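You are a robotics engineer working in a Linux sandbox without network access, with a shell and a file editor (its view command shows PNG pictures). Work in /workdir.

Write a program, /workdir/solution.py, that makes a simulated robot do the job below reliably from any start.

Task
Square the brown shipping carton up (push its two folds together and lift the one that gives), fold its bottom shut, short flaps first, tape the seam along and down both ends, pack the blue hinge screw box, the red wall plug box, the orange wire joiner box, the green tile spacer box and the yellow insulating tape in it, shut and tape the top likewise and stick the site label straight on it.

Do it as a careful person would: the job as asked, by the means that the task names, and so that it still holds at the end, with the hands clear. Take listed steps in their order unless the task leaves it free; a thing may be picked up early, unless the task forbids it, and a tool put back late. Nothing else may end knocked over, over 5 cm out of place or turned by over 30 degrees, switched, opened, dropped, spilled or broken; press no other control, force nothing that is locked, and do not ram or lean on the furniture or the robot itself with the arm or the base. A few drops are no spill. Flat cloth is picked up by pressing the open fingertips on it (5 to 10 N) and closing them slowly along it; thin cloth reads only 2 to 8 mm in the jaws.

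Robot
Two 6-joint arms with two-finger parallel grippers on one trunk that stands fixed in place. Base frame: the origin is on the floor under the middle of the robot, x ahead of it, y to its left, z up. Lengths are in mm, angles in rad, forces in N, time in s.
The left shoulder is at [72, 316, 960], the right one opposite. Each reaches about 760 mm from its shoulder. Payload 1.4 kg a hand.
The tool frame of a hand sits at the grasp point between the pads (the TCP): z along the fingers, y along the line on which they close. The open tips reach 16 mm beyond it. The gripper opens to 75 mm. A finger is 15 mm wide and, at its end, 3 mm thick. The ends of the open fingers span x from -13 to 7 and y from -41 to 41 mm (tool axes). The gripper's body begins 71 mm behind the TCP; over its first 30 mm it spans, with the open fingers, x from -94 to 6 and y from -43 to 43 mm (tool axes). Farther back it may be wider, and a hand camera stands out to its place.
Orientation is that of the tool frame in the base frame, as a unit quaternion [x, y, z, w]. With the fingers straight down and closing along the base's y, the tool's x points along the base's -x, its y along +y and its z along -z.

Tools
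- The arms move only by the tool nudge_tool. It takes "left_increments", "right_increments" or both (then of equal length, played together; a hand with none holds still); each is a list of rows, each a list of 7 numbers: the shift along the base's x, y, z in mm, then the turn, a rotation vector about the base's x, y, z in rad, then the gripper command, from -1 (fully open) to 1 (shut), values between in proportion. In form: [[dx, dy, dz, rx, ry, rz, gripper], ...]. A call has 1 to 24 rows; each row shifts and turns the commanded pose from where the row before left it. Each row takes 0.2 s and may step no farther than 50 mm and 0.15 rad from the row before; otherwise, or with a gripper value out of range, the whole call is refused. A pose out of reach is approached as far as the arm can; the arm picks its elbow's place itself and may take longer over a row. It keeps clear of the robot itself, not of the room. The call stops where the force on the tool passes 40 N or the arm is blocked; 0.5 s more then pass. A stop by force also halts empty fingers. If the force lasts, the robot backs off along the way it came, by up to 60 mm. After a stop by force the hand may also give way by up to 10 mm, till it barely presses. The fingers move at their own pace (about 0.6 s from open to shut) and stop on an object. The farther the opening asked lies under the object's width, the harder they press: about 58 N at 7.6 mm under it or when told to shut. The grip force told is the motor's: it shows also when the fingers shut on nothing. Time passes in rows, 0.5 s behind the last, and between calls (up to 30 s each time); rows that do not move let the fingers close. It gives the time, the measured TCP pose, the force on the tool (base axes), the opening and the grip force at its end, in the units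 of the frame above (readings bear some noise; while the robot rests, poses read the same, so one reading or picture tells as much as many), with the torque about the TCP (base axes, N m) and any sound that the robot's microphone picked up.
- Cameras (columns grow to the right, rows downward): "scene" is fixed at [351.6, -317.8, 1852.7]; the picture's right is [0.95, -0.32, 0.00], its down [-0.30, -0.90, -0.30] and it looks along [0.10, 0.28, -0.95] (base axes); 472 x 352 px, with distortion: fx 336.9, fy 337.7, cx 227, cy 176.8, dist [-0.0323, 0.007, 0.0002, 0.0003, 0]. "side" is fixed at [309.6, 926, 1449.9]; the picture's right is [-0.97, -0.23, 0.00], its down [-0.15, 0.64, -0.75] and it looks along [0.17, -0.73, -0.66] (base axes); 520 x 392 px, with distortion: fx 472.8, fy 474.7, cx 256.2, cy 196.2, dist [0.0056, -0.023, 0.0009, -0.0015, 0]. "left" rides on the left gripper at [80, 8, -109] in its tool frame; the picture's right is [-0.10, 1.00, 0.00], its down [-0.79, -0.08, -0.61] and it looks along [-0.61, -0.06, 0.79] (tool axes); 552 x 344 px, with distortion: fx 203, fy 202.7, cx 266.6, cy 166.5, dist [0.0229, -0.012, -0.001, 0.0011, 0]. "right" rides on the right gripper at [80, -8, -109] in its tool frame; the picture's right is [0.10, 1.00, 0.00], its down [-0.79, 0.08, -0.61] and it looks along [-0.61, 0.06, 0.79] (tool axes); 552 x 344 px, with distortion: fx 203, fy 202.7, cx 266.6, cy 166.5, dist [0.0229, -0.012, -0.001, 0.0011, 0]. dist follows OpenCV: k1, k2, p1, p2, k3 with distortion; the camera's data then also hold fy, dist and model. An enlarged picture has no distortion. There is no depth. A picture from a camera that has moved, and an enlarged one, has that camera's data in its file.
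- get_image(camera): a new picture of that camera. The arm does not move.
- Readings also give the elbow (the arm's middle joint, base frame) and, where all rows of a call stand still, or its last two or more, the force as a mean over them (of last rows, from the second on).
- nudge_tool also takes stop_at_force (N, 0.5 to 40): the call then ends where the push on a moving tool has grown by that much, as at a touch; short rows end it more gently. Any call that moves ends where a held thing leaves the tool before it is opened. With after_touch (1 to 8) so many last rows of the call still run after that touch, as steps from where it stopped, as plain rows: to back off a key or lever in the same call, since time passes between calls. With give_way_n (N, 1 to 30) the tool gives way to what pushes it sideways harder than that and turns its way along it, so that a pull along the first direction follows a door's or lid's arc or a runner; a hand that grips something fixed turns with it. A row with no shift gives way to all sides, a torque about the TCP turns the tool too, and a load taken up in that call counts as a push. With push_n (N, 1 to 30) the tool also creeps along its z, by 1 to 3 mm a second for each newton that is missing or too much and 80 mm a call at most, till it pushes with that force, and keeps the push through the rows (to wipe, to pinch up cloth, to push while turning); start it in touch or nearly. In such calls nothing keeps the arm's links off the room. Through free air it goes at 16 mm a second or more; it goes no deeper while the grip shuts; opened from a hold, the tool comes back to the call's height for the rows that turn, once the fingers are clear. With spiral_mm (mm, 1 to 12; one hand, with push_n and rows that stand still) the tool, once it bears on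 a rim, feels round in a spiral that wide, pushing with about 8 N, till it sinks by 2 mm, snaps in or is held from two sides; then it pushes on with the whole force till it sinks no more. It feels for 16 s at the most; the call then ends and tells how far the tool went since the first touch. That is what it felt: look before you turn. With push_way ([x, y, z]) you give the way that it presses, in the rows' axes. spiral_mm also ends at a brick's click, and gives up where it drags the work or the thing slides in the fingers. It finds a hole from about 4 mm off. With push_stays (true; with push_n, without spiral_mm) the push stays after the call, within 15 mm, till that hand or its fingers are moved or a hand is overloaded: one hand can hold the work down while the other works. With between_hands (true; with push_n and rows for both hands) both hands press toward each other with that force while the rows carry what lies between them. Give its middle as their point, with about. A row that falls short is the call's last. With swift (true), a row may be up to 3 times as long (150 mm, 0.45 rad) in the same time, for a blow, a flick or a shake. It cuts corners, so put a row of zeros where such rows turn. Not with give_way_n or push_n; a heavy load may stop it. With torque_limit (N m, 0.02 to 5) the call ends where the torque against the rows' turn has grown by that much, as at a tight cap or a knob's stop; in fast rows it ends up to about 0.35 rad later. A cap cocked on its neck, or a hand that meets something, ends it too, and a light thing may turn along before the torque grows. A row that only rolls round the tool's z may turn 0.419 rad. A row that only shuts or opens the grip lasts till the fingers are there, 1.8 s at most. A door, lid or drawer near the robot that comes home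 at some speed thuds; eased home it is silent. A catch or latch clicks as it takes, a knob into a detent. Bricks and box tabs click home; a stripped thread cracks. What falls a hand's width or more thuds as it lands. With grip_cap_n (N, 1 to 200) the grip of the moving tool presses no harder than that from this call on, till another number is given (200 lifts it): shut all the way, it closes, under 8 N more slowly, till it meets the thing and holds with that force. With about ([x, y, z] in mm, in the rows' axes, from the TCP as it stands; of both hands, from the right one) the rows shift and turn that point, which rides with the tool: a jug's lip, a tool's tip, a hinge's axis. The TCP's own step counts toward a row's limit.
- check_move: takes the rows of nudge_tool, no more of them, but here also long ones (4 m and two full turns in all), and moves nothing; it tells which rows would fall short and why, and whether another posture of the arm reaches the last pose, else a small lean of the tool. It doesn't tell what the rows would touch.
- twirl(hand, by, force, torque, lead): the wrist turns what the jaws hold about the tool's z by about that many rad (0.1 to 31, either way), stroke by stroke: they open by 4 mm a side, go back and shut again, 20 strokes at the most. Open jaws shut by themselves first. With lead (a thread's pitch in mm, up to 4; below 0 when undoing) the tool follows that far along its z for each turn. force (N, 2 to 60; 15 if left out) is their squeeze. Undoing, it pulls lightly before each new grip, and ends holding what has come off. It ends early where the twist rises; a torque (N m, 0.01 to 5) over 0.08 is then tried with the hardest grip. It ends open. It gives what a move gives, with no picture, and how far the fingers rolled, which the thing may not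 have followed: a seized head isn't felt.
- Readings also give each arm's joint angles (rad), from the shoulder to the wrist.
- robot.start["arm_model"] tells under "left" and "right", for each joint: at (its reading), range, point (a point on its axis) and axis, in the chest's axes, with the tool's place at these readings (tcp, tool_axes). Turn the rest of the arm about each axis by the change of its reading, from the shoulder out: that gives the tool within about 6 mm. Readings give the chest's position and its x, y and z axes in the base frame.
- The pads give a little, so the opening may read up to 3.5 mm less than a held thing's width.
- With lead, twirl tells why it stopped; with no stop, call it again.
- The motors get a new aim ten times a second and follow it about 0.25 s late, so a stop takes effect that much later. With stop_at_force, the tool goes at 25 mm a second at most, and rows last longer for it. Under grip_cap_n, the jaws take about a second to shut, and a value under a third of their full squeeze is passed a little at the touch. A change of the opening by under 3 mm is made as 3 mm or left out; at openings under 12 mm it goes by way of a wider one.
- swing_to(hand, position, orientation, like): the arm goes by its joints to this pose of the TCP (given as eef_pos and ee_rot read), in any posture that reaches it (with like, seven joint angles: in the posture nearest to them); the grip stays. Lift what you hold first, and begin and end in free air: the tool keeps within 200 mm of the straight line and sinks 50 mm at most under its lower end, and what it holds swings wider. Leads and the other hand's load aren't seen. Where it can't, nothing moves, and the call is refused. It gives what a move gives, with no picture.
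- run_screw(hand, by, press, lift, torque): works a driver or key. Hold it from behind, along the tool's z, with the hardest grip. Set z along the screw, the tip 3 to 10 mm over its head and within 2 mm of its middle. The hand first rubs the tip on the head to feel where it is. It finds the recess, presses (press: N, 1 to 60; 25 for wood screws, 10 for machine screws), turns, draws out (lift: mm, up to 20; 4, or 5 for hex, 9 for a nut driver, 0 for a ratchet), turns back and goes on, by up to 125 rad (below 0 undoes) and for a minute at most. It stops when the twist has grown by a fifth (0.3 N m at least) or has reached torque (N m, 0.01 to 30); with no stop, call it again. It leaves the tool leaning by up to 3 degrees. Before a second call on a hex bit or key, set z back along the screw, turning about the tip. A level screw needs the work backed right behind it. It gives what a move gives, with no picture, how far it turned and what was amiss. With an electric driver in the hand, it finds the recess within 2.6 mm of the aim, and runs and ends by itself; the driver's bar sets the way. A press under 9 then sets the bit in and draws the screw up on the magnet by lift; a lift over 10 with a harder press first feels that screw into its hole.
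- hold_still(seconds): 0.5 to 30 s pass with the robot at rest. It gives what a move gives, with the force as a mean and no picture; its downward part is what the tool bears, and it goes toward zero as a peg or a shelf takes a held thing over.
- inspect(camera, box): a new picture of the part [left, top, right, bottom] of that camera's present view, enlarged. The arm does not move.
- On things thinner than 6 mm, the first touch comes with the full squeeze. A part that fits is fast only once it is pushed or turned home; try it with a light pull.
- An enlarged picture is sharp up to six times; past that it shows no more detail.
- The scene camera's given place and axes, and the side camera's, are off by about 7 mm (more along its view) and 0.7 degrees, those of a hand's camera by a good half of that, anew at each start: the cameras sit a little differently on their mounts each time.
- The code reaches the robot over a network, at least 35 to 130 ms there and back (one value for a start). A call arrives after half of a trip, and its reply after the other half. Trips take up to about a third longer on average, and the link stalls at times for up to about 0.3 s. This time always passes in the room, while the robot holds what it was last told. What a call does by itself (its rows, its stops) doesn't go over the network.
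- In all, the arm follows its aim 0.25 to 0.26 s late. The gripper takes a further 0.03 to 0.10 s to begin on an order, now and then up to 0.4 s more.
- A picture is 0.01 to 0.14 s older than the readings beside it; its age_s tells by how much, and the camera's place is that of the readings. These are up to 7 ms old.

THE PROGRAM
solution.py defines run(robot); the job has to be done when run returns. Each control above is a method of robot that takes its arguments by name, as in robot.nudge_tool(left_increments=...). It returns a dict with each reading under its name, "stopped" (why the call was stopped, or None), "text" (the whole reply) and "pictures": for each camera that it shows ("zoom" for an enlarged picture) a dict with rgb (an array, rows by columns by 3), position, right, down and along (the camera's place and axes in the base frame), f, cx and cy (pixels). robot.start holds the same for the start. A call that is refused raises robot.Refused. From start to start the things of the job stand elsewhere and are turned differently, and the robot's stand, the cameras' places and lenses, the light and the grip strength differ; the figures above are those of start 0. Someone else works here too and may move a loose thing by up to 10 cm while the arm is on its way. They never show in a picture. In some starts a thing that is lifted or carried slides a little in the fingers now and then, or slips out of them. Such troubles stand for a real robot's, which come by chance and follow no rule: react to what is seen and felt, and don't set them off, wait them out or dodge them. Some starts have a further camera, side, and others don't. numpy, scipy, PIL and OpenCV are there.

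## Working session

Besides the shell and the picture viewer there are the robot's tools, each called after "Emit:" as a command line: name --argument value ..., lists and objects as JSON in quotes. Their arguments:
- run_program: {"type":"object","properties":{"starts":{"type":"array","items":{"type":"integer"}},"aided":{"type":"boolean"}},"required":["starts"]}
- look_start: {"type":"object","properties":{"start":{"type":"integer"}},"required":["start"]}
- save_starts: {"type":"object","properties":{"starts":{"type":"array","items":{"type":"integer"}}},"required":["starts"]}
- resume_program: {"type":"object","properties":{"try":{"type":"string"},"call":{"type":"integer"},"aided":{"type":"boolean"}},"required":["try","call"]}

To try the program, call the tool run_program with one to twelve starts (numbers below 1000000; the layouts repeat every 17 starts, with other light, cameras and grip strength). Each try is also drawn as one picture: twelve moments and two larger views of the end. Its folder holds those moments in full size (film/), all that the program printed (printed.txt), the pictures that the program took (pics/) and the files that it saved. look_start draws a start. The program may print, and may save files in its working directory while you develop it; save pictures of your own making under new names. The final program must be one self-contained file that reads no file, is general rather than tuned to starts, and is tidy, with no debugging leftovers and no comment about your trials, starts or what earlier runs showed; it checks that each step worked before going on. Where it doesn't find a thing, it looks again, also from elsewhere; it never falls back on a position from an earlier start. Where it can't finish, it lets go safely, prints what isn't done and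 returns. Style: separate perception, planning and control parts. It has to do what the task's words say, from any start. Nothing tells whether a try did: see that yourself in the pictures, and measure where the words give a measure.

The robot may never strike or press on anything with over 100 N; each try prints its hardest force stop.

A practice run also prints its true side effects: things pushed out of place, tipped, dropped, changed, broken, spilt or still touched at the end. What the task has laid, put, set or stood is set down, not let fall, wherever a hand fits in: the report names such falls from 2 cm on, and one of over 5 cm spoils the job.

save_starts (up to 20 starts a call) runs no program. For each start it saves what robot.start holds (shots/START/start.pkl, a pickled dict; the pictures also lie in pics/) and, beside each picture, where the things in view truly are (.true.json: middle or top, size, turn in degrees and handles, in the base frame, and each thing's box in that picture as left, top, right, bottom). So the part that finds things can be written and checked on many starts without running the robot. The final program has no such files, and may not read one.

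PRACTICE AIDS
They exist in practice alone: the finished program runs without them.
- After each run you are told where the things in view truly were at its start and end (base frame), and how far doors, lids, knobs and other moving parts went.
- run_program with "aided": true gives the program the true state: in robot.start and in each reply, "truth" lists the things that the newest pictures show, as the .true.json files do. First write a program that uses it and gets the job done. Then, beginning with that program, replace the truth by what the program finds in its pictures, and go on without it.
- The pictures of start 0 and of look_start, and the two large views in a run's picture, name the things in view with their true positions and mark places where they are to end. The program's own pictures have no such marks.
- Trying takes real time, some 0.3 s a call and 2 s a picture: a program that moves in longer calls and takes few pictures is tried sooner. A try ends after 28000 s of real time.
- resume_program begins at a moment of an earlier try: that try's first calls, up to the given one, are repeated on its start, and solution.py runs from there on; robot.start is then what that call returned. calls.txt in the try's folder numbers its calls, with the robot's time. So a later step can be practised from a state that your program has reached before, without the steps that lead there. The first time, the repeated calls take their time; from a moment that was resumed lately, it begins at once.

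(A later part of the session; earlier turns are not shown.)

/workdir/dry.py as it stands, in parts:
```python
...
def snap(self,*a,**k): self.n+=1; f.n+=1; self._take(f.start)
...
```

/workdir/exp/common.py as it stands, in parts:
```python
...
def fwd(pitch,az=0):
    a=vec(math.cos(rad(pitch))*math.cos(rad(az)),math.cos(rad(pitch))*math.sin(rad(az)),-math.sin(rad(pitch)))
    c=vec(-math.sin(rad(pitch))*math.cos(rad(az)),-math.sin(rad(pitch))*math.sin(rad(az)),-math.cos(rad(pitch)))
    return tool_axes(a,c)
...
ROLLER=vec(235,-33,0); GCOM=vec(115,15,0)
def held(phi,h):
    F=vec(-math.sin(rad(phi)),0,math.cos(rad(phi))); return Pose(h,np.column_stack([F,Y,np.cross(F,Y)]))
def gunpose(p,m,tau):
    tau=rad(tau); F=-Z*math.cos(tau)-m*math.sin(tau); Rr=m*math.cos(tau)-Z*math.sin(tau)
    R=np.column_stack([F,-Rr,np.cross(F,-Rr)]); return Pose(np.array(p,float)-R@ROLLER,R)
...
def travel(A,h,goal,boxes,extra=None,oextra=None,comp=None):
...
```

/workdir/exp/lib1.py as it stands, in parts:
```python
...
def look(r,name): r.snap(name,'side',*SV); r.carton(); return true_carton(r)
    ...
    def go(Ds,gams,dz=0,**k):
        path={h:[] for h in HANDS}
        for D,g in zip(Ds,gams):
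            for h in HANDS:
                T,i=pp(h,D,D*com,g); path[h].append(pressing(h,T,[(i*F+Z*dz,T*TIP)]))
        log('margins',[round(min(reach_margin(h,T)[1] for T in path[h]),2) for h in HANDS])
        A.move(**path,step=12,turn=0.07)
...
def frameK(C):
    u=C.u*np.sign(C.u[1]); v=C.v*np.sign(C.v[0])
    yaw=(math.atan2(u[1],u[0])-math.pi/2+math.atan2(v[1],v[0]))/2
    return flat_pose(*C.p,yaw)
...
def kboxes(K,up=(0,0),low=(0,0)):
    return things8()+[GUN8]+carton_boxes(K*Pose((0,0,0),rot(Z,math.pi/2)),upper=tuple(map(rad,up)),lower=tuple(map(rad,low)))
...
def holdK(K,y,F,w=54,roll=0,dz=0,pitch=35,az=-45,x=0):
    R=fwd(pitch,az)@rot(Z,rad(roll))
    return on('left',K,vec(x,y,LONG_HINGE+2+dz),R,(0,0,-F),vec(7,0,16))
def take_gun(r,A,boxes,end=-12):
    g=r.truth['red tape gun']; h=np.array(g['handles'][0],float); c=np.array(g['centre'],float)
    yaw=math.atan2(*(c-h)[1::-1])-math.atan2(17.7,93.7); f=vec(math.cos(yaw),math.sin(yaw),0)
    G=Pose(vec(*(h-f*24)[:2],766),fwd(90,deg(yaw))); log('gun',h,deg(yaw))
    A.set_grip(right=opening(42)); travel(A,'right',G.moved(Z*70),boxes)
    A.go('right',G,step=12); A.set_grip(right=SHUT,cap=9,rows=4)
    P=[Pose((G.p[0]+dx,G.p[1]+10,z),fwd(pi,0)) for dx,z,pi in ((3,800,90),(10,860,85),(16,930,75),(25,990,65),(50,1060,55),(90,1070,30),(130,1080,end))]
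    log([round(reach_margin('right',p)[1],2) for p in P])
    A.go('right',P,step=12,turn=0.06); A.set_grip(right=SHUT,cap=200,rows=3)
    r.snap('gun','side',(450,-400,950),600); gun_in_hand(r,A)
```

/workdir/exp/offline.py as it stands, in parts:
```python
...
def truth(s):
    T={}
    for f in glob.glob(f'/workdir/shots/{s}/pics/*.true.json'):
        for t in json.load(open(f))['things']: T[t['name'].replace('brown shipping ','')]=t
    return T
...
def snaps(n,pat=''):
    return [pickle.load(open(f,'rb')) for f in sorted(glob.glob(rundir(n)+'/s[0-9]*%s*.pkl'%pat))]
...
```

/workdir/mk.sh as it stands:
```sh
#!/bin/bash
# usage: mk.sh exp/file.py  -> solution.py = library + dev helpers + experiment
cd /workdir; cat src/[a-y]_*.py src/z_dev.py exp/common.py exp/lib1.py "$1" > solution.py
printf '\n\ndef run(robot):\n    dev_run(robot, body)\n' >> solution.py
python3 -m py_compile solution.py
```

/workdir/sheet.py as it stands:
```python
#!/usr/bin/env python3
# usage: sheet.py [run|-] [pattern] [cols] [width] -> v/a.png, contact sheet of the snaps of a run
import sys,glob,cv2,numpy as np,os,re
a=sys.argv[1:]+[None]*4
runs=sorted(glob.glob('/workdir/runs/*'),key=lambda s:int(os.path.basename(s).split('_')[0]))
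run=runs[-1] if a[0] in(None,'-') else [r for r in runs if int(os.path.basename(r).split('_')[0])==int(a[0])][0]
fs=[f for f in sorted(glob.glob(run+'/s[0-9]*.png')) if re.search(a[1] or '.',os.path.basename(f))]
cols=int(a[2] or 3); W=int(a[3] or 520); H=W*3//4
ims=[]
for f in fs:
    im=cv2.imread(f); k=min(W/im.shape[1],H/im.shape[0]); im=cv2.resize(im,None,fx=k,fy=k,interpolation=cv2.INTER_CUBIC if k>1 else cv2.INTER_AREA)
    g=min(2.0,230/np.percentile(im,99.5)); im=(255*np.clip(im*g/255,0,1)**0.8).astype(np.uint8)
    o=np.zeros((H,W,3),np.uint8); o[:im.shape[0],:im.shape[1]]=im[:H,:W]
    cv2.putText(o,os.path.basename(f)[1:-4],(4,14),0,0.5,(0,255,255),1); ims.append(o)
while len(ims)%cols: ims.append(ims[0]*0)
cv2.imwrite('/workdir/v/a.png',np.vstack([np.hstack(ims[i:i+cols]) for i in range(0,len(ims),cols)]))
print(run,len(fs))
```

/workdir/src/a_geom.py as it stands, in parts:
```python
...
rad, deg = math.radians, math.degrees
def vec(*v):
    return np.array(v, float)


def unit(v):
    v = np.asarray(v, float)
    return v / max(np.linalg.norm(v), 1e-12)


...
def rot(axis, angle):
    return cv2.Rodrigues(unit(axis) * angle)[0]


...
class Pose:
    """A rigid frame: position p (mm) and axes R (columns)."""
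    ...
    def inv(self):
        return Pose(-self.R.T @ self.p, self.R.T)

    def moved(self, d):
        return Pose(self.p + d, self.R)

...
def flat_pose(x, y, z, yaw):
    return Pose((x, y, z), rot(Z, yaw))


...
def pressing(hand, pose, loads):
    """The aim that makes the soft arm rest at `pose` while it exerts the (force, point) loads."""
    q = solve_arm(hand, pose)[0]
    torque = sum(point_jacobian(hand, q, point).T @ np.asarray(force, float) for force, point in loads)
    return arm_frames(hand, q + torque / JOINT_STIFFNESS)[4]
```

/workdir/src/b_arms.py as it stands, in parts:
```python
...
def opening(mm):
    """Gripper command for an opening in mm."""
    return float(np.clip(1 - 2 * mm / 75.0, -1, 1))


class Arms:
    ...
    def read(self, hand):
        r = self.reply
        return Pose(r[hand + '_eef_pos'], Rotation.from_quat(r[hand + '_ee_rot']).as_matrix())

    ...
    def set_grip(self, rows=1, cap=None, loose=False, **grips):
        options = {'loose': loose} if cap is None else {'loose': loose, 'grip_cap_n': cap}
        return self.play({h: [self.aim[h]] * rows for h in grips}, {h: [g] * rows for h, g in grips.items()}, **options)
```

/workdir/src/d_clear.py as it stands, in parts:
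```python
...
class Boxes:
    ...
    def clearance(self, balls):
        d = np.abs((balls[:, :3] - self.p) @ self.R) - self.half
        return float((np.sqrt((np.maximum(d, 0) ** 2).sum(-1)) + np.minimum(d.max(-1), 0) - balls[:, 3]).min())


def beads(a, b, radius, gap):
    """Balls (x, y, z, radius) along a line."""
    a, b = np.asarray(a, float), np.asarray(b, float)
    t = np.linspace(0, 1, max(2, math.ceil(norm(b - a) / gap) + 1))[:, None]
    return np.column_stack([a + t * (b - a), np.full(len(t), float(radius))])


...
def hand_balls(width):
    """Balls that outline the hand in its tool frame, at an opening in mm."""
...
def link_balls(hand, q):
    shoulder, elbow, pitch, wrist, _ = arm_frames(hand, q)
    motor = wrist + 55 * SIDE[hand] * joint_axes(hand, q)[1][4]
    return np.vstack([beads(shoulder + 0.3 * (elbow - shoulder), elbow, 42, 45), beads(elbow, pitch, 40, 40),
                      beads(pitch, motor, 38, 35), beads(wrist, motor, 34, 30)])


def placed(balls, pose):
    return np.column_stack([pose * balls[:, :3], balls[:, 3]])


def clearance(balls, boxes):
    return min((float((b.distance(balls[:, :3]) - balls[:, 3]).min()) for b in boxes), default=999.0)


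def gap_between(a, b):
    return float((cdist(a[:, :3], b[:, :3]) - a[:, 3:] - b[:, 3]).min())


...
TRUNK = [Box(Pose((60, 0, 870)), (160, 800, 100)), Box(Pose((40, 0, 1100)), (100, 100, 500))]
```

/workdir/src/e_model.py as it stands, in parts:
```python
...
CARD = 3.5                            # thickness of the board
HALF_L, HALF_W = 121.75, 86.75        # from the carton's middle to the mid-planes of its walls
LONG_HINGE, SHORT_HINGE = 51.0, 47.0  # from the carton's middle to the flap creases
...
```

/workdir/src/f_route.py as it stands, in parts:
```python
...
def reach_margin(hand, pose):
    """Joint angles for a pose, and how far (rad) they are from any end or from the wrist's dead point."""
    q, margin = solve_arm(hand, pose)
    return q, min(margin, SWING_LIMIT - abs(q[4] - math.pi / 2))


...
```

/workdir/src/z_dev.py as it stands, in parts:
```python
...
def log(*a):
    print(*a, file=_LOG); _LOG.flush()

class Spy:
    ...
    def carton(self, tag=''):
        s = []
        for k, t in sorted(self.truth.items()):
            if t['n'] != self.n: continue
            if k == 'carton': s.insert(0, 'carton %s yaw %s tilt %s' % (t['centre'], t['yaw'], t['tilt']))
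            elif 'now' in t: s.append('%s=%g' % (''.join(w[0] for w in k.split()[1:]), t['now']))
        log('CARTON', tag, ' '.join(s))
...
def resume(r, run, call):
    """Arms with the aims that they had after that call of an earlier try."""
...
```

Emit:
resume_program --try "042_start8" --call 173 --aided true

```text
start 8: the program ran to its end; ended at 258 s after 12 calls; force stops 0; side effects: px carton back bottom is still touched; px carton front bottom is still touched; picture: runs/043_start8/film.png
truly, at the start (base frame, mm): brown shipping carton middle [470.0, 0.0, 742.0], turned -90.0 degrees; blue hinge screw box middle [334.0, 324.0, 759.0], turned 128.0 degrees; brown shipping carton inside top [425.0, 0.0, 828.0], turned -90.0 degrees; red wall plug box middle [338.0, 191.0, 760.0], turned 36.0 degrees; orange wire joiner box middle [647.0, 234.0, 758.0], turned 154.0 degrees; green tile spacer box middle [455.0, 246.0, 757.0], turned -9.0 degrees; yellow insulating tape middle [480.0, 332.0, 749.0], turned 23.0 degrees; site label middle [390.0, -515.0, 815.0], turned -90.0 degrees; brown shipping carton back bottom flap middle [376.0, -170.0, 752.0], turned to 0.0 degrees (shut 90.0, open 0.0); brown shipping carton front bottom flap middle [376.0, 0.0, 742.0], turned to 0.0 degrees (shut 90.0, open 0.0); brown shipping carton back wall middle [470.0, -170.0, 752.0], turned to 178.0 degrees (shut 90.0, open 0.0); brown shipping carton left bottom flap middle [380.0, 35.0, 749.0], turned to 0.0 degrees (shut 90.0, open 0.0); brown shipping carton left wall middle [470.0, 35.0, 749.0], turned to 2.0 degrees (shut 90.0, open 0.0); brown shipping carton back top flap middle [564.0, -170.0, 752.0], turned to 0.0 degrees (shut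 90.0, open 0.0); brown shipping carton right top flap middle [560.0, -205.0, 745.0], turned to -0.0 degrees (shut 90.0, open 0.0); brown shipping carton left top flap middle [560.0, 35.0, 749.0], turned to 0.0 degrees (shut 90.0, open 0.0)
truly, at the end (base frame, mm): brown shipping carton middle [346.0, -23.0, 876.0], turned -89.0 degrees; blue hinge screw box middle [334.0, 324.0, 759.0], turned 128.0 degrees; brown shipping carton inside top [433.0, -22.0, 921.0], turned -89.0 degrees; red wall plug box middle [337.0, 193.0, 760.0], turned 35.0 degrees; orange wire joiner box middle [647.0, 234.0, 758.0], turned 154.0 degrees; green tile spacer box middle [455.0, 246.0, 757.0], turned -9.0 degrees; yellow insulating tape middle [480.0, 332.0, 749.0], turned 23.0 degrees; site label middle [390.0, -515.0, 815.0], turned -90.0 degrees; brown shipping carton left bottom flap middle [431.0, 54.0, 923.0], turned to 90.0 degrees (shut 90.0, open 0.0); brown shipping carton front bottom flap middle [389.0, -22.0, 927.0], turned to 90.3 degrees (shut 90.0, open 0.0); brown shipping carton back bottom flap middle [477.0, -28.0, 927.0], turned to 90.3 degrees (shut 90.0, open 0.0); brown shipping carton right bottom flap middle [435.0, -104.0, 923.0], turned to 90.0 degrees (shut 90.0, open 0.0); brown shipping carton left wall middle [432.0, 97.0, 876.0], turned to 87.7 degrees (shut 90.0, open 0.0); brown shipping carton back wall middle [520.0, -27.0, 876.0], turned to 92.3 degrees (shut 90.0, open 0.0); brown shipping carton right wall middle [434.0, -147.0, 876.0], turned to 87.7 degrees (shut 90.0, open 0.0); brown shipping carton left top flap middle [432.0, 97.0, 786.0], turned to -0.0 degrees (shut 90.0, open 0.0)
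truly, parts that move: brown shipping carton back bottom flap turns from 90 (shut) to 0 (open) degrees: 0 at the start, -0.5 to 90.3 on the way, 90.3 at the end; brown shipping carton front bottom flap turns from 90 (shut) to 0 (open) degrees: 0 at the start, -1.1 to 90.3 on the way, 90.3 at the end; brown shipping carton back wall turns from 90 (shut) to 0 (open) degrees: 178 at the start, 92 to 178 on the way, 92.3 at the end; brown shipping carton left bottom flap turns from 90 (shut) to 0 (open) degrees: 0 at the start, 0 to 97.6 on the way, 90 at the end; brown shipping carton left wall turns from 90 (shut) to 0 (open) degrees: 2 at the start, 2 to 88 on the way, 87.7 at the end; brown shipping carton back top flap turns from 90 (shut) to 0 (open) degrees: 0 at the start, -0.9 to 3.7 on the way, 0.5 at the end; brown shipping carton right top flap turns from 90 (shut) to 0 (open) degrees: -0 at the start, -0 to -0 on the way, 0 at the end; brown shipping carton left top flap turns from 90 (shut) to 0 (open) degrees: 0 at the start, 0 to 0 on the way, -0 at the end
KeyError: 'red tape gun'
```

```bash
cd /workdir && ./lg | cut -c1-200 && ./sheet.py - . 4 400
```

```text
CARTON carton [349.0, -23.0, 876.0] yaw -89.0 tilt 90 bbf=90.3 btf=1.8 bw=92.3 fbf=68.5 lbf=90 lw=87.7 rbf=90 rw=87.7
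TRUE carton shear -2 [436.2 -25.2 876.1] x [0.2 100. -0.2] z [0.2 -0.2 -100. ] n 9 res 2.1
 #176 t251 nudge L [403.7 7.9 940.4] F[-1.7 1.8 11. ] w0.0 R [480. -70.1 942.5] F[2.8 0.1 13.8] w0.0
CARTON carton [348.0, -23.0, 876.0] yaw -89.0 tilt 90 bbf=90.3 btf=1 bw=92.3 fbf=90.3 lbf=90 lw=87.7 rbf=90 rw=87.7
TRUE carton shear -2 [435.1 -25.2 876.1] x [0.4 100. -0.2] z [0.2 -0.2 -100. ] n 9 res 1.9
rolled tips [np.float64(-16.347539526731694), np.float64(-17.354649602359792)]
 #178 t252 nudge L [421.4 24.6 942.4] F[-0.7 0.2 9.1] w53.8 R [479.6 -70.1 942.5] F[1.1 0.6 13.9] w0.0
 #179 t254 nudge L [419.6 30.1 936.4] F[-1.2 -0.2 17. ] w53.9 R [479.2 -69.8 942.2] F[1.4 0. 13.3] w0.0
CARTON carton [347.0, -23.0, 876.0] yaw -89.0 tilt 90 bbf=90.3 btf=0.5 bw=92.3 fbf=90.3 lbf=90 lw=87.7 rbf=90 rw=87.7
TRUE carton shear -2 [434.1 -25.2 876.1] x [0.4 100. -0.2] z [0.2 -0.2 -100. ] n 9 res 1.9
 #181 t256 nudge L [421.4 29.9 936.2] F[0.3 -0.7 16.2] w53.9 R [478. -129.3 1007.6] F[-0.7 0.2 -1. ] w0.0
CARTON carton [346.0, -23.0, 876.0] yaw -89.0 tilt 90 bbf=90.3 bw=92.3 fbf=90.3 lbf=90 ltf=-0 lw=87.7 rbf=90 rw=87.7
TRUE carton shear -2 [432.8 -24.9 876.1] x [0.1 100. 0.1] z [-0.2 0.2 -100. ] n 9 res 2.0
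 #183 t258 nudge L [423.9 27.1 939.9] F[-0.7 0.8 10.9] w53.9 R [478.3 -129.5 1009. ] F[-0.8 0. -0.1] w0.0
CARTON carton [346.0, -23.0, 876.0] yaw -89.0 tilt 90 bbf=90.3 bw=92.3 fbf=90.3 lbf=90 ltf=-0 lw=87.7 rbf=90 rw=87.7
TRUE carton shear -2 [432.8 -24.9 876.1] x [0.1 100. 0.1] z [-0.2 0.2 -100. ] n 9 res 2.0
Traceback (most recent call last):
 File "solution.py", line 559, in dev_run
 body(spy)
 ~~~~^^^^^
 File "solution.py", line 871, in body
 r.snap('sc'); take_gun(r,A,kboxes(K,(90,90)))
 ~~~~~~~~^^^^^^^^^^^^^^^^^^^^^^^
 File "solution.py", line 851, in take_gun
 g=r.truth['red tape gun']; h=np.array(g['handles'][0],float); c=np.array(g['centre'],float)
 ~~~~~~~^^^^^^^^^^^^^^^^
KeyError: 'red tape gun'

/workdir/runs/043_start8 6
```

View /workdir/v/a.png

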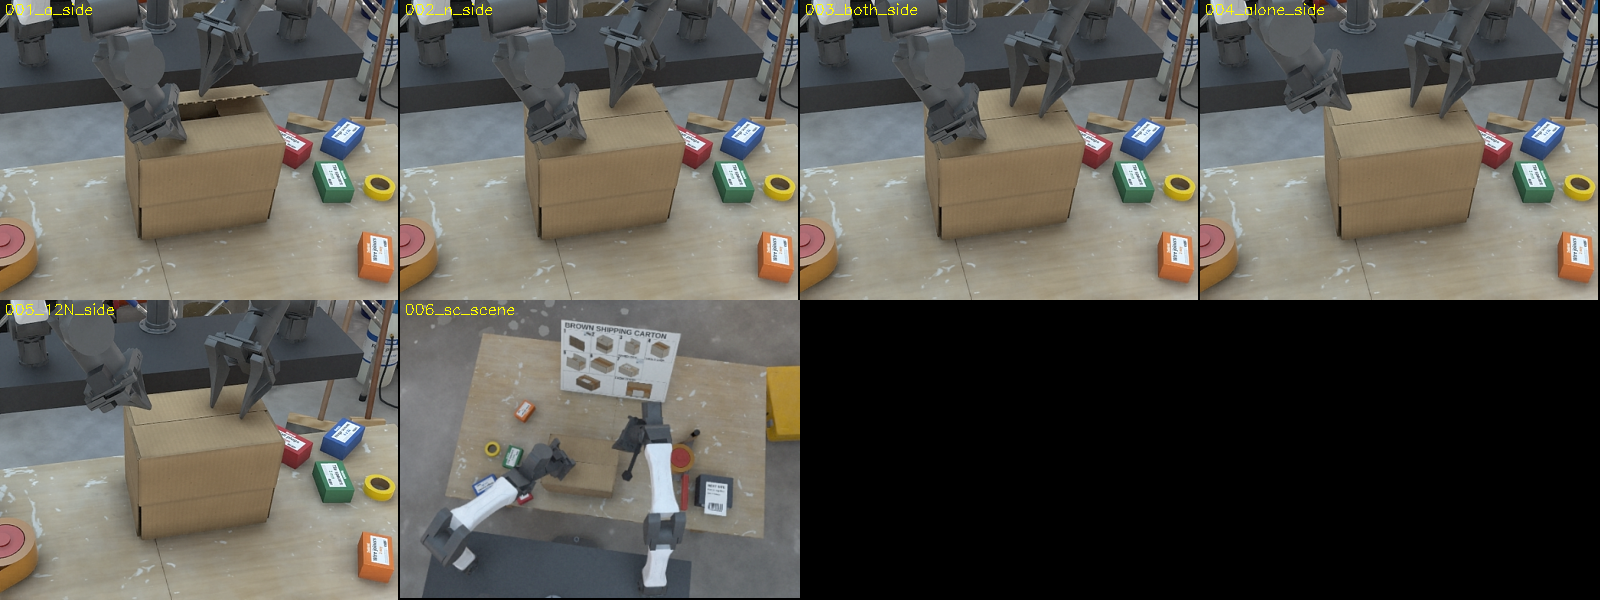

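```bash
cd /workdir && cat > /tmp/t.py <<'EOF'
exec(open('/workdir/exp/offline.py').read())
print(list(snaps(43,'sc_')[0][2]))
print(truth(8).get('red tape gun'))
for s in snaps(12)[:2]: print(s[2].get('red tape gun'))
EOF
python3 /tmp/t.py
```

```text
['carton', 'blue hinge screw box', 'red wall plug box', 'orange wire joiner box', 'green tile spacer box', 'yellow insulating tape', 'site label', 'carton front bottom flap', 'carton back bottom flap', 'carton right bottom flap', 'carton left bottom flap', 'carton back wall', 'carton right wall', 'carton left wall', 'carton back top flap', 'carton right top flap', 'carton inside', 'carton left top flap']
None
{'name': 'red tape gun', 'centre': [482.0, 11.0, 911.0], 'size': [307.0, 125.0, 58.0], 'yaw': -69.0, 'tilt': 88, 'foot_top_z': [752.0, 1070.0], 'handles': [[479.0, 2.0, 1006.0]], 'n': 48}
{'name': 'red tape gun', 'centre': [483.0, 11.0, 902.0], 'size': [307.0, 125.0, 58.0], 'yaw': -69.0, 'tilt': 88, 'foot_top_z': [743.0, 1061.0], 'handles': [[480.0, 3.0, 997.0]], 'n': 50}
```

```bash
cd /workdir && cat >> exp/common.py <<'EOF'
def gun_balls():
    B=[beads((-60,0,0),(60,0,0),13,12),beads((235,-33,-20),(235,-33,20),12,10),beads((215,-25,-27),(70,0,-27),6,12)]
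    for a in np.arange(0,360,24):
        for z in(-14,14): B.append([[136+43*math.cos(rad(a)),25+43*math.sin(rad(a)),z,14]])
    return np.vstack(B)
EOF
cat > /tmp/t.py <<'EOF'
exec(open('/workdir/exp/offline.py').read())
exec(open("/workdir/exp/common.py").read()); exec(open("/workdir/exp/lib1.py").read())
top=LONG_HINGE+2
def path(t1): return [((0,165,top-45),t1),((0,135.5,top-45),t1),((0,135.5,top),t1),((0,124,top+12),t1),((0,100,top+12),t1),((0,70,top+12),t1)]
for z0 in (876,793):
 K=flat_pose(436,-25,z0,0)
 for phi in (-80,-90):
  F=vec(-math.sin(rad(phi)),0,math.cos(rad(phi))); H=held(phi,F*30+vec(0,0,5))
  for y,az,pi in ((-50,-45,35),(-20,-45,35),(-50,-35,30),(-70,-45,30)):
    L=holdK(K,y,0,az=az,pitch=pi); ql,ml=reach_margin('left',L); BL=np.vstack([placed(hand_balls(54),L),link_balls('left',ql)])
    o=[]
    for p,t in path(0):
        G=K*gunpose(p,-Y,t); T=G*H.inv(); q,m=reach_margin('right',T)
        o.append((round(gap_between(BL,np.vstack([placed(hand_balls(22),T),link_balls('right',q)]))),round(gap_between(BL,placed(gun_balls(),G)))))
    print(z0,phi,(y,az,pi),round(ml,2),round(clearance(BL,kboxes(K,(90,90))[:-12]+TRUNK)),o)
EOF
python3 /tmp/t.py
```

```text
876 -80 (-50, -45, 35) 1.25 72 [(5, 110), (5, 88), (-10, 79), (-19, 72), (-32, 61), (-44, 38)]
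876 -80 (-20, -45, 35) 1.15 74 [(4, 87), (-5, 69), (-25, 64), (-33, 59), (-43, 38), (-37, 9)]
876 -80 (-50, -35, 30) 1.15 73 [(10, 132), (17, 106), (5, 100), (-1, 85), (-12, 62), (-21, 36)]
876 -80 (-70, -45, 30) 1.2 71 [(10, 120), (14, 99), (-2, 91), (-8, 84), (-18, 71), (-29, 50)]
876 -90 (-50, -45, 35) 1.25 72 [(-38, 110), (-23, 88), (8, 79), (-6, 72), (-25, 61), (-43, 38)]
876 -90 (-20, -45, 35) 1.15 74 [(-26, 87), (-26, 69), (-11, 64), (-24, 59), (-40, 38), (-54, 9)]
876 -90 (-50, -35, 30) 1.15 73 [(-29, 132), (-16, 106), (17, 100), (7, 85), (-9, 62), (-25, 36)]
876 -90 (-70, -45, 30) 1.2 71 [(-31, 120), (-17, 99), (12, 91), (3, 84), (-16, 71), (-29, 50)]
793 -80 (-50, -45, 35) 1.1 67 [(-26, 110), (-23, 88), (-1, 79), (-15, 72), (-32, 61), (-53, 38)]
793 -80 (-20, -45, 35) 1.0 69 [(-18, 87), (-27, 69), (-21, 64), (-33, 59), (-52, 38), (-45, 9)]
793 -80 (-50, -35, 30) 1.02 67 [(-16, 132), (-7, 106), (8, 100), (-2, 85), (-16, 62), (-29, 36)]
793 -80 (-70, -45, 30) 1.08 65 [(-19, 120), (-14, 99), (3, 91), (-9, 84), (-24, 71), (-38, 50)]
793 -90 (-50, -45, 35) 1.1 67 [(-63, 110), (-47, 88), (-24, 79), (-16, 72), (-20, 61), (-43, 38)]
793 -90 (-20, -45, 35) 1.0 69 [(-53, 87), (-51, 69), (-23, 64), (-20, 59), (-40, 38), (-54, 9)]
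793 -90 (-50, -35, 30) 1.02 67 [(-61, 132), (-44, 106), (-13, 100), (-2, 85), (-9, 62), (-25, 36)]
793 -90 (-70, -45, 30) 1.08 65 [(-58, 120), (-44, 99), (-16, 91), (-7, 84), (-15, 71), (-32, 50)]
```

```bash
cd /workdir && cat >> exp/lib1.py <<'EOF'
def palm(K,x,y,dz=0,F=0,az=-10,pitch=19,roll=90,w=60,Fx=0):
    R=fwd(pitch,az)@rot(Z,rad(roll)); tip=vec(-3,-np.sign(R[2,1])*(w/2+3),16)
    T=K*Pose(vec(x,y,LONG_HINGE+2+dz)-R@tip,R)
    return pressing('left',T,[(K.R@vec(Fx,0,-F),T*(tip-vec(0,0,15)))])
EOF
cat > /tmp/t.py <<'EOF'
exec(open('/workdir/exp/offline.py').read())
exec(open("/workdir/exp/common.py").read()); exec(open("/workdir/exp/lib1.py").read())
top=LONG_HINGE+2
def path(t1): return [((0,165,top-45),t1),((0,135.5,top-45),t1),((0,135.5,top),t1),((0,124,top+12),t1),((0,100,top+12),t1),((0,70,top+12),t1)]
for z0 in (876,793):
 K=flat_pose(436,-25,z0,0)
 for phi in (-70,-80,):
  F=vec(-math.sin(rad(phi)),0,math.cos(rad(phi))); H=held(phi,F*30+vec(0,0,5))
  for y,az,roll in ((-30,-10,90),(-30,-10,-90),(-30,10,90),(-30,10,-90),(-60,-10,-90),(-60,-25,-90)):
    L=palm(K,30,y,az=az,roll=roll); ql,ml=reach_margin('left',L); BL=np.vstack([placed(hand_balls(60),L),link_balls('left',ql)])
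    o=[]
    for p,t in path(0):
        G=K*gunpose(p,-Y,t); T=G*H.inv(); q,m=reach_margin('right',T)
        o.append((round(gap_between(BL,np.vstack([placed(hand_balls(22),T),link_balls('right',q)]))),round(gap_between(BL,placed(gun_balls(),G)))))
    print(z0,phi,(y,az,roll),'cam y %d'%(L.R[1,0]*10),round(ml,2),round(reach_margin('left',palm(K,30,y,F=14,az=az,roll=roll))[1],2),round(clearance(BL,kboxes(K,(90,90))[:-12]+TRUNK)),o)
EOF
python3 /tmp/t.py
```

```text
876 -70 (-30, -10, 90) cam y 9 0.7 0.79 66 [(29, 84), (40, 60), (42, 58), (42, 49), (37, 31), (32, 19)]
876 -70 (-30, -10, -90) cam y -9 0.24 0.29 72 [(21, 93), (3, 64), (22, 56), (28, 44), (29, 24), (33, 2)]
876 -70 (-30, 10, 90) cam y 9 0.38 0.53 56 [(7, 135), (17, 111), (37, 110), (46, 100), (39, 82), (30, 64)]
876 -70 (-30, 10, -90) cam y -9 -0.12 -0.07 68 [(29, 126), (31, 98), (35, 92), (35, 81), (27, 57), (25, 29)]
876 -70 (-60, -10, -90) cam y -9 0.21 0.26 69 [(31, 122), (15, 93), (25, 84), (29, 71), (27, 49), (28, 24)]
876 -70 (-60, -25, -90) cam y -9 0.37 0.42 71 [(6, 103), (-11, 74), (11, 64), (19, 50), (20, 27), (29, 2)]
876 -80 (-30, -10, 90) cam y 9 0.7 0.79 66 [(8, 84), (41, 60), (47, 58), (44, 49), (33, 31), (27, 19)]
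876 -80 (-30, -10, -90) cam y -9 0.24 0.29 72 [(26, 93), (8, 64), (17, 56), (20, 44), (19, 24), (21, 2)]
876 -80 (-30, 10, 90) cam y 9 0.38 0.53 56 [(-12, 135), (29, 111), (25, 110), (34, 100), (41, 82), (27, 64)]
876 -80 (-30, 10, -90) cam y -9 -0.12 -0.07 68 [(7, 126), (38, 98), (38, 92), (34, 81), (25, 57), (15, 29)]
876 -80 (-60, -10, -90) cam y -9 0.21 0.26 69 [(26, 122), (20, 93), (24, 84), (24, 71), (19, 49), (16, 24)]
876 -80 (-60, -25, -90) cam y -9 0.37 0.42 71 [(12, 103), (-8, 74), (6, 64), (10, 50), (9, 27), (13, 2)]
793 -70 (-30, -10, 90) cam y 9 0.7 0.79 56 [(10, 84), (33, 60), (39, 58), (33, 49), (21, 31), (14, 19)]
793 -70 (-30, -10, -90) cam y -9 0.24 0.29 62 [(22, 93), (-1, 64), (4, 56), (5, 44), (3, 24), (7, 2)]
793 -70 (-30, 10, 90) cam y 9 0.38 0.53 47 [(0, 135), (32, 111), (38, 110), (44, 100), (30, 82), (17, 64)]
793 -70 (-30, 10, -90) cam y -9 -0.12 -0.07 60 [(10, 126), (34, 98), (31, 92), (24, 81), (14, 57), (5, 29)]
793 -70 (-60, -10, -90) cam y -9 0.21 0.26 60 [(17, 122), (17, 93), (15, 84), (11, 71), (4, 49), (3, 24)]
793 -70 (-60, -25, -90) cam y -9 0.37 0.42 61 [(9, 103), (-15, 74), (-10, 64), (-7, 50), (-8, 27), (-1, 2)]
793 -80 (-30, -10, 90) cam y 9 0.7 0.79 56 [(-9, 84), (0, 60), (27, 58), (38, 49), (27, 31), (14, 19)]
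793 -80 (-30, -10, -90) cam y -9 0.24 0.29 62 [(-5, 93), (3, 64), (9, 56), (7, 44), (1, 24), (2, 2)]
793 -80 (-30, 10, 90) cam y 9 0.38 0.53 47 [(-7, 135), (0, 111), (31, 110), (43, 100), (41, 82), (22, 64)]
793 -80 (-30, 10, -90) cam y -9 -0.12 -0.07 60 [(-10, 126), (-3, 98), (27, 92), (31, 81), (18, 57), (5, 29)]
793 -80 (-60, -10, -90) cam y -9 0.21 0.26 60 [(-9, 122), (2, 93), (20, 84), (13, 71), (5, 49), (0, 24)]
793 -80 (-60, -25, -90) cam y -9 0.37 0.42 61 [(-9, 103), (-8, 74), (-6, 64), (-9, 50), (-10, 27), (-7, 2)]
```

```bash
cd /workdir && python3 - <<'EOF'
s=open('exp/lib1.py').read()
a=s.index("    g=r.truth['red tape gun']; h=np.array"); b=s.index("    A.set_grip(right=opening(42))")
s=s[:a]+"    G=Pose((376,-413,766),fwd(90,2))\n"+s[b:]
open('exp/lib1.py','w').write(s)
EOF
cat > exp/h1.py <<'EOF'
def body(r):
    A=resume(r,43,183)
    K=frameK(look(r,'a'))
    A.go('left',[holdK(K,45,5),holdK(K,45,3,dz=30),holdK(K,45,0,dz=85)],step=15); K=frameK(look(r,'free'))
    boxes=kboxes(K,(90,45))
    take_gun(r,A,boxes,end=2)
    A.set_grip(left=opening(60)); travel(A,'left',palm(K,38,-50,dz=85),boxes)
    for dz,F in ((50,3),(25,7),(0,10),(0,15)):
        A.go('left',palm(K,38,-50,dz=dz,F=F),step=15); look(r,'palm%d_%d'%(dz,F))
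EOF
./mk.sh exp/h1.py && ./dry.py 43 183 -v
```

```text
#185 l 1.02 arms gap 92 trunk 66
#187 r 0.44 arms gap 80 trunk 66
#188 r 0.46 arms gap 323 trunk 67
#189 r 0.72 arms gap 325 trunk 60
#190 r 0.91 arms gap 325 trunk 60
#191 r 0.59 arms gap 315 trunk 76
#192 r 0.56 arms gap 315 trunk 76
#193 r 0.76 arms gap 315 trunk 76
#195 l 1.30 arms gap 313 trunk 76
#196 l 0.67 arms gap 194 trunk 66
#197 l 0.67 arms gap 190 trunk 65
#199 l 0.68 arms gap 191 trunk 64
#201 l 0.68 arms gap 198 trunk 63
#203 l 0.69 arms gap 212 trunk 63
dry done at 204 t 287
```

Emit:
resume_program --try "043_start8" --call 183 --aided true

```text
start 8: the program ran to its end; ended at 294 s after 22 calls; force stops 0; side effects: px carton back bottom is still touched; px gun is still touched; px carton front bottom is still touched; picture: runs/044_start8/film.png
truly, at the start (base frame, mm): brown shipping carton middle [470.0, 0.0, 742.0], turned -90.0 degrees; blue hinge screw box middle [334.0, 324.0, 759.0], turned 128.0 degrees; brown shipping carton inside top [425.0, 0.0, 828.0], turned -90.0 degrees; red wall plug box middle [338.0, 191.0, 760.0], turned 36.0 degrees; orange wire joiner box middle [647.0, 234.0, 758.0], turned 154.0 degrees; green tile spacer box middle [455.0, 246.0, 757.0], turned -9.0 degrees; yellow insulating tape middle [480.0, 332.0, 749.0], turned 23.0 degrees; site label middle [390.0, -515.0, 815.0], turned -90.0 degrees; brown shipping carton back bottom flap middle [376.0, -170.0, 752.0], turned to 0.0 degrees (shut 90.0, open 0.0); brown shipping carton front bottom flap middle [376.0, 0.0, 742.0], turned to 0.0 degrees (shut 90.0, open 0.0); brown shipping carton back wall middle [470.0, -170.0, 752.0], turned to 178.0 degrees (shut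 90.0, open 0.0); brown shipping carton left bottom flap middle [380.0, 35.0, 749.0], turned to 0.0 degrees (shut 90.0, open 0.0); brown shipping carton left wall middle [470.0, 35.0, 749.0], turned to 2.0 degrees (shut 90.0, open 0.0); brown shipping carton back top flap middle [564.0, -170.0, 752.0], turned to 0.0 degrees (shut 90.0, open 0.0); brown shipping carton right top flap middle [560.0, -205.0, 745.0], turned to -0.0 degrees (shut 90.0, open 0.0); brown shipping carton left top flap middle [560.0, 35.0, 749.0], turned to 0.0 degrees (shut 90.0, open 0.0)
truly, at the end (base frame, mm): brown shipping carton middle [350.0, -23.0, 876.0], turned -89.0 degrees; blue hinge screw box middle [334.0, 324.0, 759.0], turned 128.0 degrees; brown shipping carton inside top [437.0, -22.0, 921.0], turned -89.0 degrees; red wall plug box middle [337.0, 193.0, 760.0], turned 35.0 degrees; orange wire joiner box middle [647.0, 234.0, 758.0], turned 154.0 degrees; green tile spacer box middle [455.0, 246.0, 757.0], turned -9.0 degrees; yellow insulating tape middle [480.0, 332.0, 749.0], turned 23.0 degrees; site label middle [390.0, -515.0, 815.0], turned -90.0 degrees; brown shipping carton right bottom flap middle [440.0, -104.0, 923.0], turned to 90.0 degrees (shut 90.0, open 0.0); brown shipping carton back bottom flap middle [481.0, -28.0, 927.0], turned to 90.3 degrees (shut 90.0, open 0.0); brown shipping carton front bottom flap middle [394.0, -22.0, 929.0], turned to 87.6 degrees (shut 90.0, open 0.0); brown shipping carton back wall middle [524.0, -28.0, 876.0], turned to 92.3 degrees (shut 90.0, open 0.0); brown shipping carton right wall middle [438.0, -147.0, 876.0], turned to 87.7 degrees (shut 90.0, open 0.0); brown shipping carton left bottom flap middle [435.0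, 54.0, 923.0], turned to 90.0 degrees (shut 90.0, open 0.0); red tape gun middle [526.0, -386.0, 907.0], turned 0.0 degrees; brown shipping carton left wall middle [436.0, 97.0, 876.0], turned to 87.7 degrees (shut 90.0, open 0.0)
truly, parts that move: brown shipping carton back bottom flap turns from 90 (shut) to 0 (open) degrees: 0 at the start, 0 to 90.3 on the way, 90.3 at the end; brown shipping carton front bottom flap turns from 90 (shut) to 0 (open) degrees: 0 at the start, 0 to 90.3 on the way, 87.6 at the end; brown shipping carton back wall turns from 90 (shut) to 0 (open) degrees: 178 at the start, 92.3 to 178 on the way, 92.3 at the end; brown shipping carton left bottom flap turns from 90 (shut) to 0 (open) degrees: 0 at the start, 0 to 90 on the way, 90 at the end; brown shipping carton left wall turns from 90 (shut) to 0 (open) degrees: 2 at the start, 2 to 87.7 on the way, 87.7 at the end; brown shipping carton back top flap turns from 90 (shut) to 0 (open) degrees: 0 at the start, 0 to 1.9 on the way, 0.5 at the end; brown shipping carton right top flap turns from 90 (shut) to 0 (open) degrees: -0 at the start, -0 to -0 on the way, 0 at the end; brown shipping carton left top flap turns from 90 (shut) to 0 (open) degrees: 0 at the start, 0 to 0 on the way, -0 at the end
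```

```bash
cd /workdir && ./lg | cut -c1-220 && ./sheet.py - . 4 400
```

```text
CARTON carton [346.0, -23.0, 876.0] yaw -89.0 tilt 90 bbf=90.3 bw=92.3 fbf=90.3 lbf=90 ltf=-0 lw=87.7 rbf=90 rw=87.7
TRUE carton shear -2 [432.8 -24.9 876.1] x [0.1 100. 0.1] z [-0.2 0.2 -100. ] n 9 res 2.0
 #186 t261 nudge L [427.2 24.6 1030.4] F[-1.8 2.4 -1.3] w53.9 R [478.2 -129.5 1009.2] F[-0.3 -0.9 -0.2] w0.0
CARTON carton [347.0, -23.0, 876.0] yaw -89.0 tilt 90 bbf=53.2 bw=92.3 fbf=52.7 lbf=88.9 lw=87.7 rbf=88.9 rtf=0 rw=87.7
TRUE carton shear -2 [434.2 -25.1 876.1] x [0.1 100. -0.1] z [0.2 -0.2 -100. ] n 9 res 2.0
 #188 t263 nudge L [427.2 24.7 1030.6] F[-0. 0.2 -0.6] w53.9 R [478.3 -129.3 1009.4] F[1.4 0.4 0.2] w42.2
 travel right clear 4 -> 19 margin 0.67
 #189 t266 nudge L [427.2 24.6 1030.8] F[0.1 -0.6 -0.9] w53.9 R [377.2 -410.9 836.3] F[1.1 -0.1 -1. ] w42.2
 #190 t268 nudge L [427.2 24.6 1030.9] F[-0.2 1.7 -1. ] w53.9 R [377. -412.5 767.9] F[0.2 0.5 1. ] w42.2
 #191 t270 nudge L [426.9 24.6 1031. ] F[-0.1 0.2 -0.4] w53.9 R [376. -413.6 766.4] F[0.2 0. 0.3] w22.7
[0.79, 0.68, 0.63, 0.61, 0.55, 1.15, 0.77]
 #192 t276 nudge L [427. 24.6 1031.3] F[-0.6 0.8 0.6] w53.9 R [405.2 -403.8 1005.2] F[0. 0.7 -3.6] w22.0
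 #193 t281 nudge L [427.3 24.4 1031.7] F[0.3 0.8 0. ] w53.9 R [497.6 -402.1 1039.4] F[0.6 -0.8 -2.6] w22.0
 #194 t282 nudge L [427.3 24.4 1031.7] F[0.1 0.2 -0.1] w53.9 R [497.4 -402.9 1039.6] F[0. -0.2 -3.7] w21.8
GUN age 0 centre [526.0, -386.0, 908.0] tilt 82 low 752.0 in hand: handle [36.3 -2.4 22.1] phi -72 c-h [89.1 14.6 28.4]
 #196 t283 nudge L [427.1 24.7 1032.6] F[-0.4 0.3 -0.7] w60.0 R [497.4 -402.9 1039.5] F[-0.1 -0. -3.8] w21.8
 travel left clear 31 -> 26 margin 0.70
 #197 t288 nudge L [468.2 -70.7 1054.1] F[-1.8 2.6 0.9] w60.0 R [497.3 -402.8 1039.3] F[0. -0.3 -3.4] w21.8
 #198 t289 nudge L [468. -71.4 1015.2] F[0.2 -0.1 2.6] w59.7 R [497.4 -402.7 1039.2] F[0.3 0.2 -4. ] w21.8
CARTON carton [349.0, -23.0, 876.0] yaw -89.0 tilt 90 bbf=54.5 bw=92.3 fbf=54.1 lbf=88.9 lw=87.7 rbf=88.9 rw=87.7
TRUE carton shear -2 [435.4 -25.2 876. ] x [0.3 100. 0. ] z [0.1 0. -100. ] n 8 res 2.5
 #200 t291 nudge L [465.6 -71.7 984. ] F[-1.4 -0.2 6. ] w59.5 R [497.3 -402.8 1039.2] F[-0.1 -0.3 -3.2] w21.8
CARTON carton [350.0, -23.0, 876.0] yaw -89.0 tilt 90 bbf=75.6 bw=92.3 fbf=75.4 lbf=89.4 lw=87.7 rbf=89.4 rw=87.7
TRUE carton shear -2 [436.8 -25.2 876. ] x [0.4 100. 0. ] z [0. 0. -100.] n 8 res 2.4
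 #202 t292 nudge L [465.3 -71.8 964.3] F[-2. 2. 9.7] w59.1 R [497.3 -402.8 1039.1] F[0.4 0.5 -3.8] w21.8
CARTON carton [350.0, -23.0, 876.0] yaw -89.0 tilt 90 bbf=90.2 bw=92.3 fbf=87.5 lbf=90 lw=87.7 rbf=90 rw=87.7
TRUE carton shear -2 [437. -25.2 876. ] x [0.4 100. 0. ] z [0. 0. -100.] n 8 res 2.4
 #204 t294 nudge L [464.6 -71.7 962.1] F[-0.2 1. 14. ] w58.6 R [497.4 -402.8 1038.8] F[0.7 -0.6 -4.1] w21.8
CARTON carton [350.0, -23.0, 876.0] yaw -89.0 tilt 90 bbf=90.3 bw=92.3 fbf=87.6 lbf=90 lw=87.7 rbf=90 rw=87.7
TRUE carton shear -2 [437. -25.2 876. ] x [0.4 100. 0. ] z [0. 0. -100.] n 8 res 2.4
/workdir/runs/044_start8 7
```

View /workdir/v/a.png

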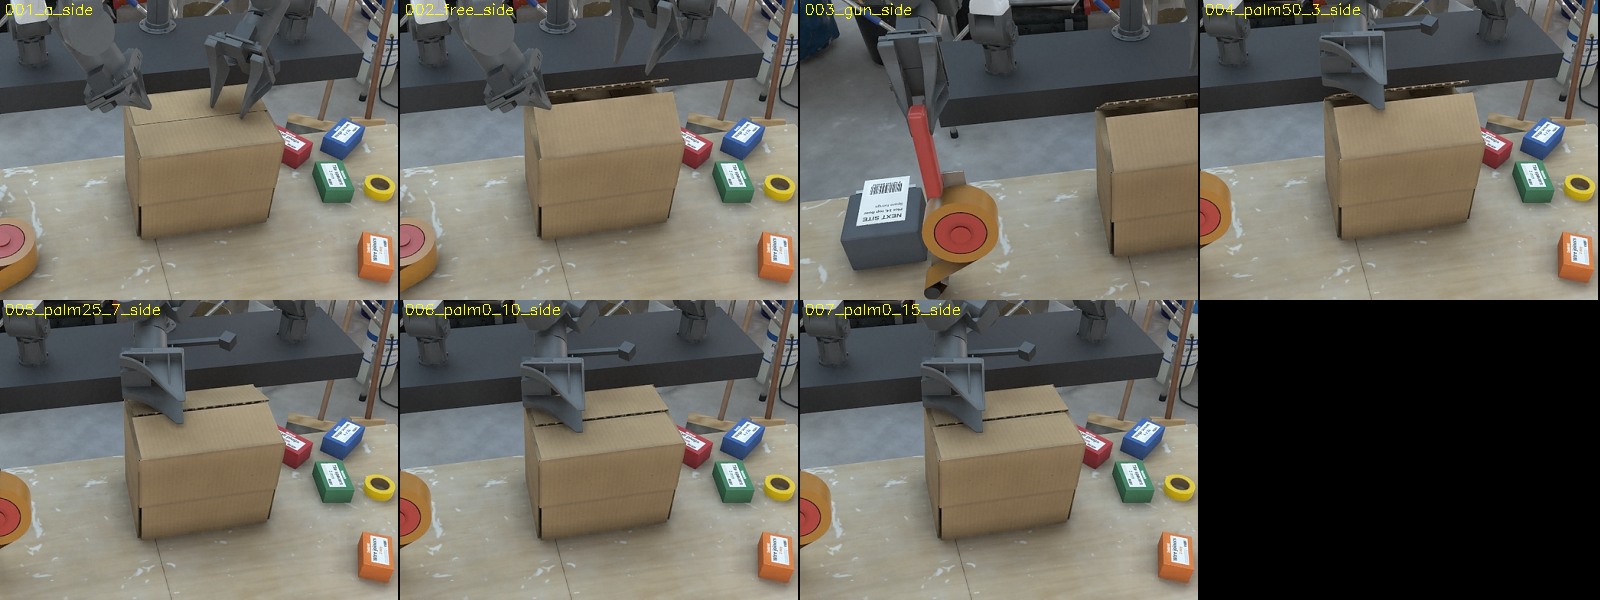

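```bash
cd /workdir && cat >> exp/lib1.py <<'EOF'
TOP=LONG_HINGE+CARD/2; END=HALF_L+CARD/2
def true_gun(r,A,at=None):
    r.snap('g','side',A.read('right')*vec(120,0,50),500)
    g=r.truth['red tape gun']; h=np.array(g['handles'][0],float); c=np.array(g['centre'],float)
    R=Rotation.align_vectors([unit(c-h),A.read('right').R[:,1]],[unit(vec(93.7,17.7,0)),Y],weights=[100,1])[0].as_matrix()
    G=Pose(h,R); H=A.read('right').inv()*G
    log('true gun age',r.n-g['n'],'roller',G*ROLLER,'H',H.p,100*H.R[:,0],'phi %.1f'%deg(math.atan2(-H.R[0,0],H.R[2,0])),'tilt',g['tilt'],'yaw',g['yaw'])
    return H
def gunK(K,H,y,z,tau,Fy=0,Fz=0,x=0):
    G=K*gunpose((x,y,z),-Y,tau); return pressing('right',G*H.inv(),[(Z*3.9,G*GCOM),(K.R@vec(0,Fy,Fz),G*ROLLER)])
def where(A,K,H,tag=''):
    log('   roller in K',tag,K.inv()*(A.read('right')*H*ROLLER))
EOF
cat > exp/h1.py <<'EOF'
def body(r):
    A=resume(r,44,204)
    K=frameK(look(r,'a')); H=held(-72,(36.3,-2.4,22.1))
    A.go('right',[A.aim['right'].moved(vec(0,0,120))])
    A.go('right',[gunK(K,H,-300,TOP+20,10,x=60),gunK(K,H,-150,TOP+50,10,x=85),gunK(K,H,50,TOP+40,5,x=60),gunK(K,H,150,TOP+25,5)],step=25)
    H=true_gun(r,A)
    A.go('right',[gunK(K,H,160,TOP+10,3),gunK(K,H,155,TOP-45,3)],step=15); H=true_gun(r,A); where(A,K,H)
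    def g(steps,tag,step=8):
        A.go('right',[gunK(K,H,*s) for s in steps],step=step); where(A,K,H,tag)
        r.snap(tag,'side',K*vec(0,80,TOP),350); r.carton()
    g([(END+12,TOP-45,3,-4,0)],'touch')
    g([(END+12,TOP-20,3,-4,1)],'mid')
    g([(END+12,TOP,3,-4,1)],'edge')
    g([(END+12*math.cos(a),TOP+12*math.sin(a),3,-4*math.cos(a)-1,-8*math.sin(a)) for a in (0.5,1.0,1.57)],'corner')
    g([(80,TOP+12,3,-1,-10)],'top')
    r.snap('sc','scene',K*vec(0,80,TOP),400); r.snap('l','left'); true_gun(r,A)
EOF
./mk.sh exp/h1.py && ./dry.py 44 204 -v
```

```text
#206 r 0.83 arms gap 225 trunk 63
#207 r 0.17 arms gap 16 trunk 62
#208 r 0.14 arms gap 8 trunk 52
#210 r 0.20 arms gap -55 trunk -27
#212 r 0.27 arms gap -58 trunk -67
#214 r 0.25 arms gap -53 trunk -67
#216 r 0.25 arms gap -51 trunk -67
#218 r 0.25 arms gap -49 trunk -69
#220 r 0.30 arms gap -46 trunk -69
dry done at 224 t 314
```

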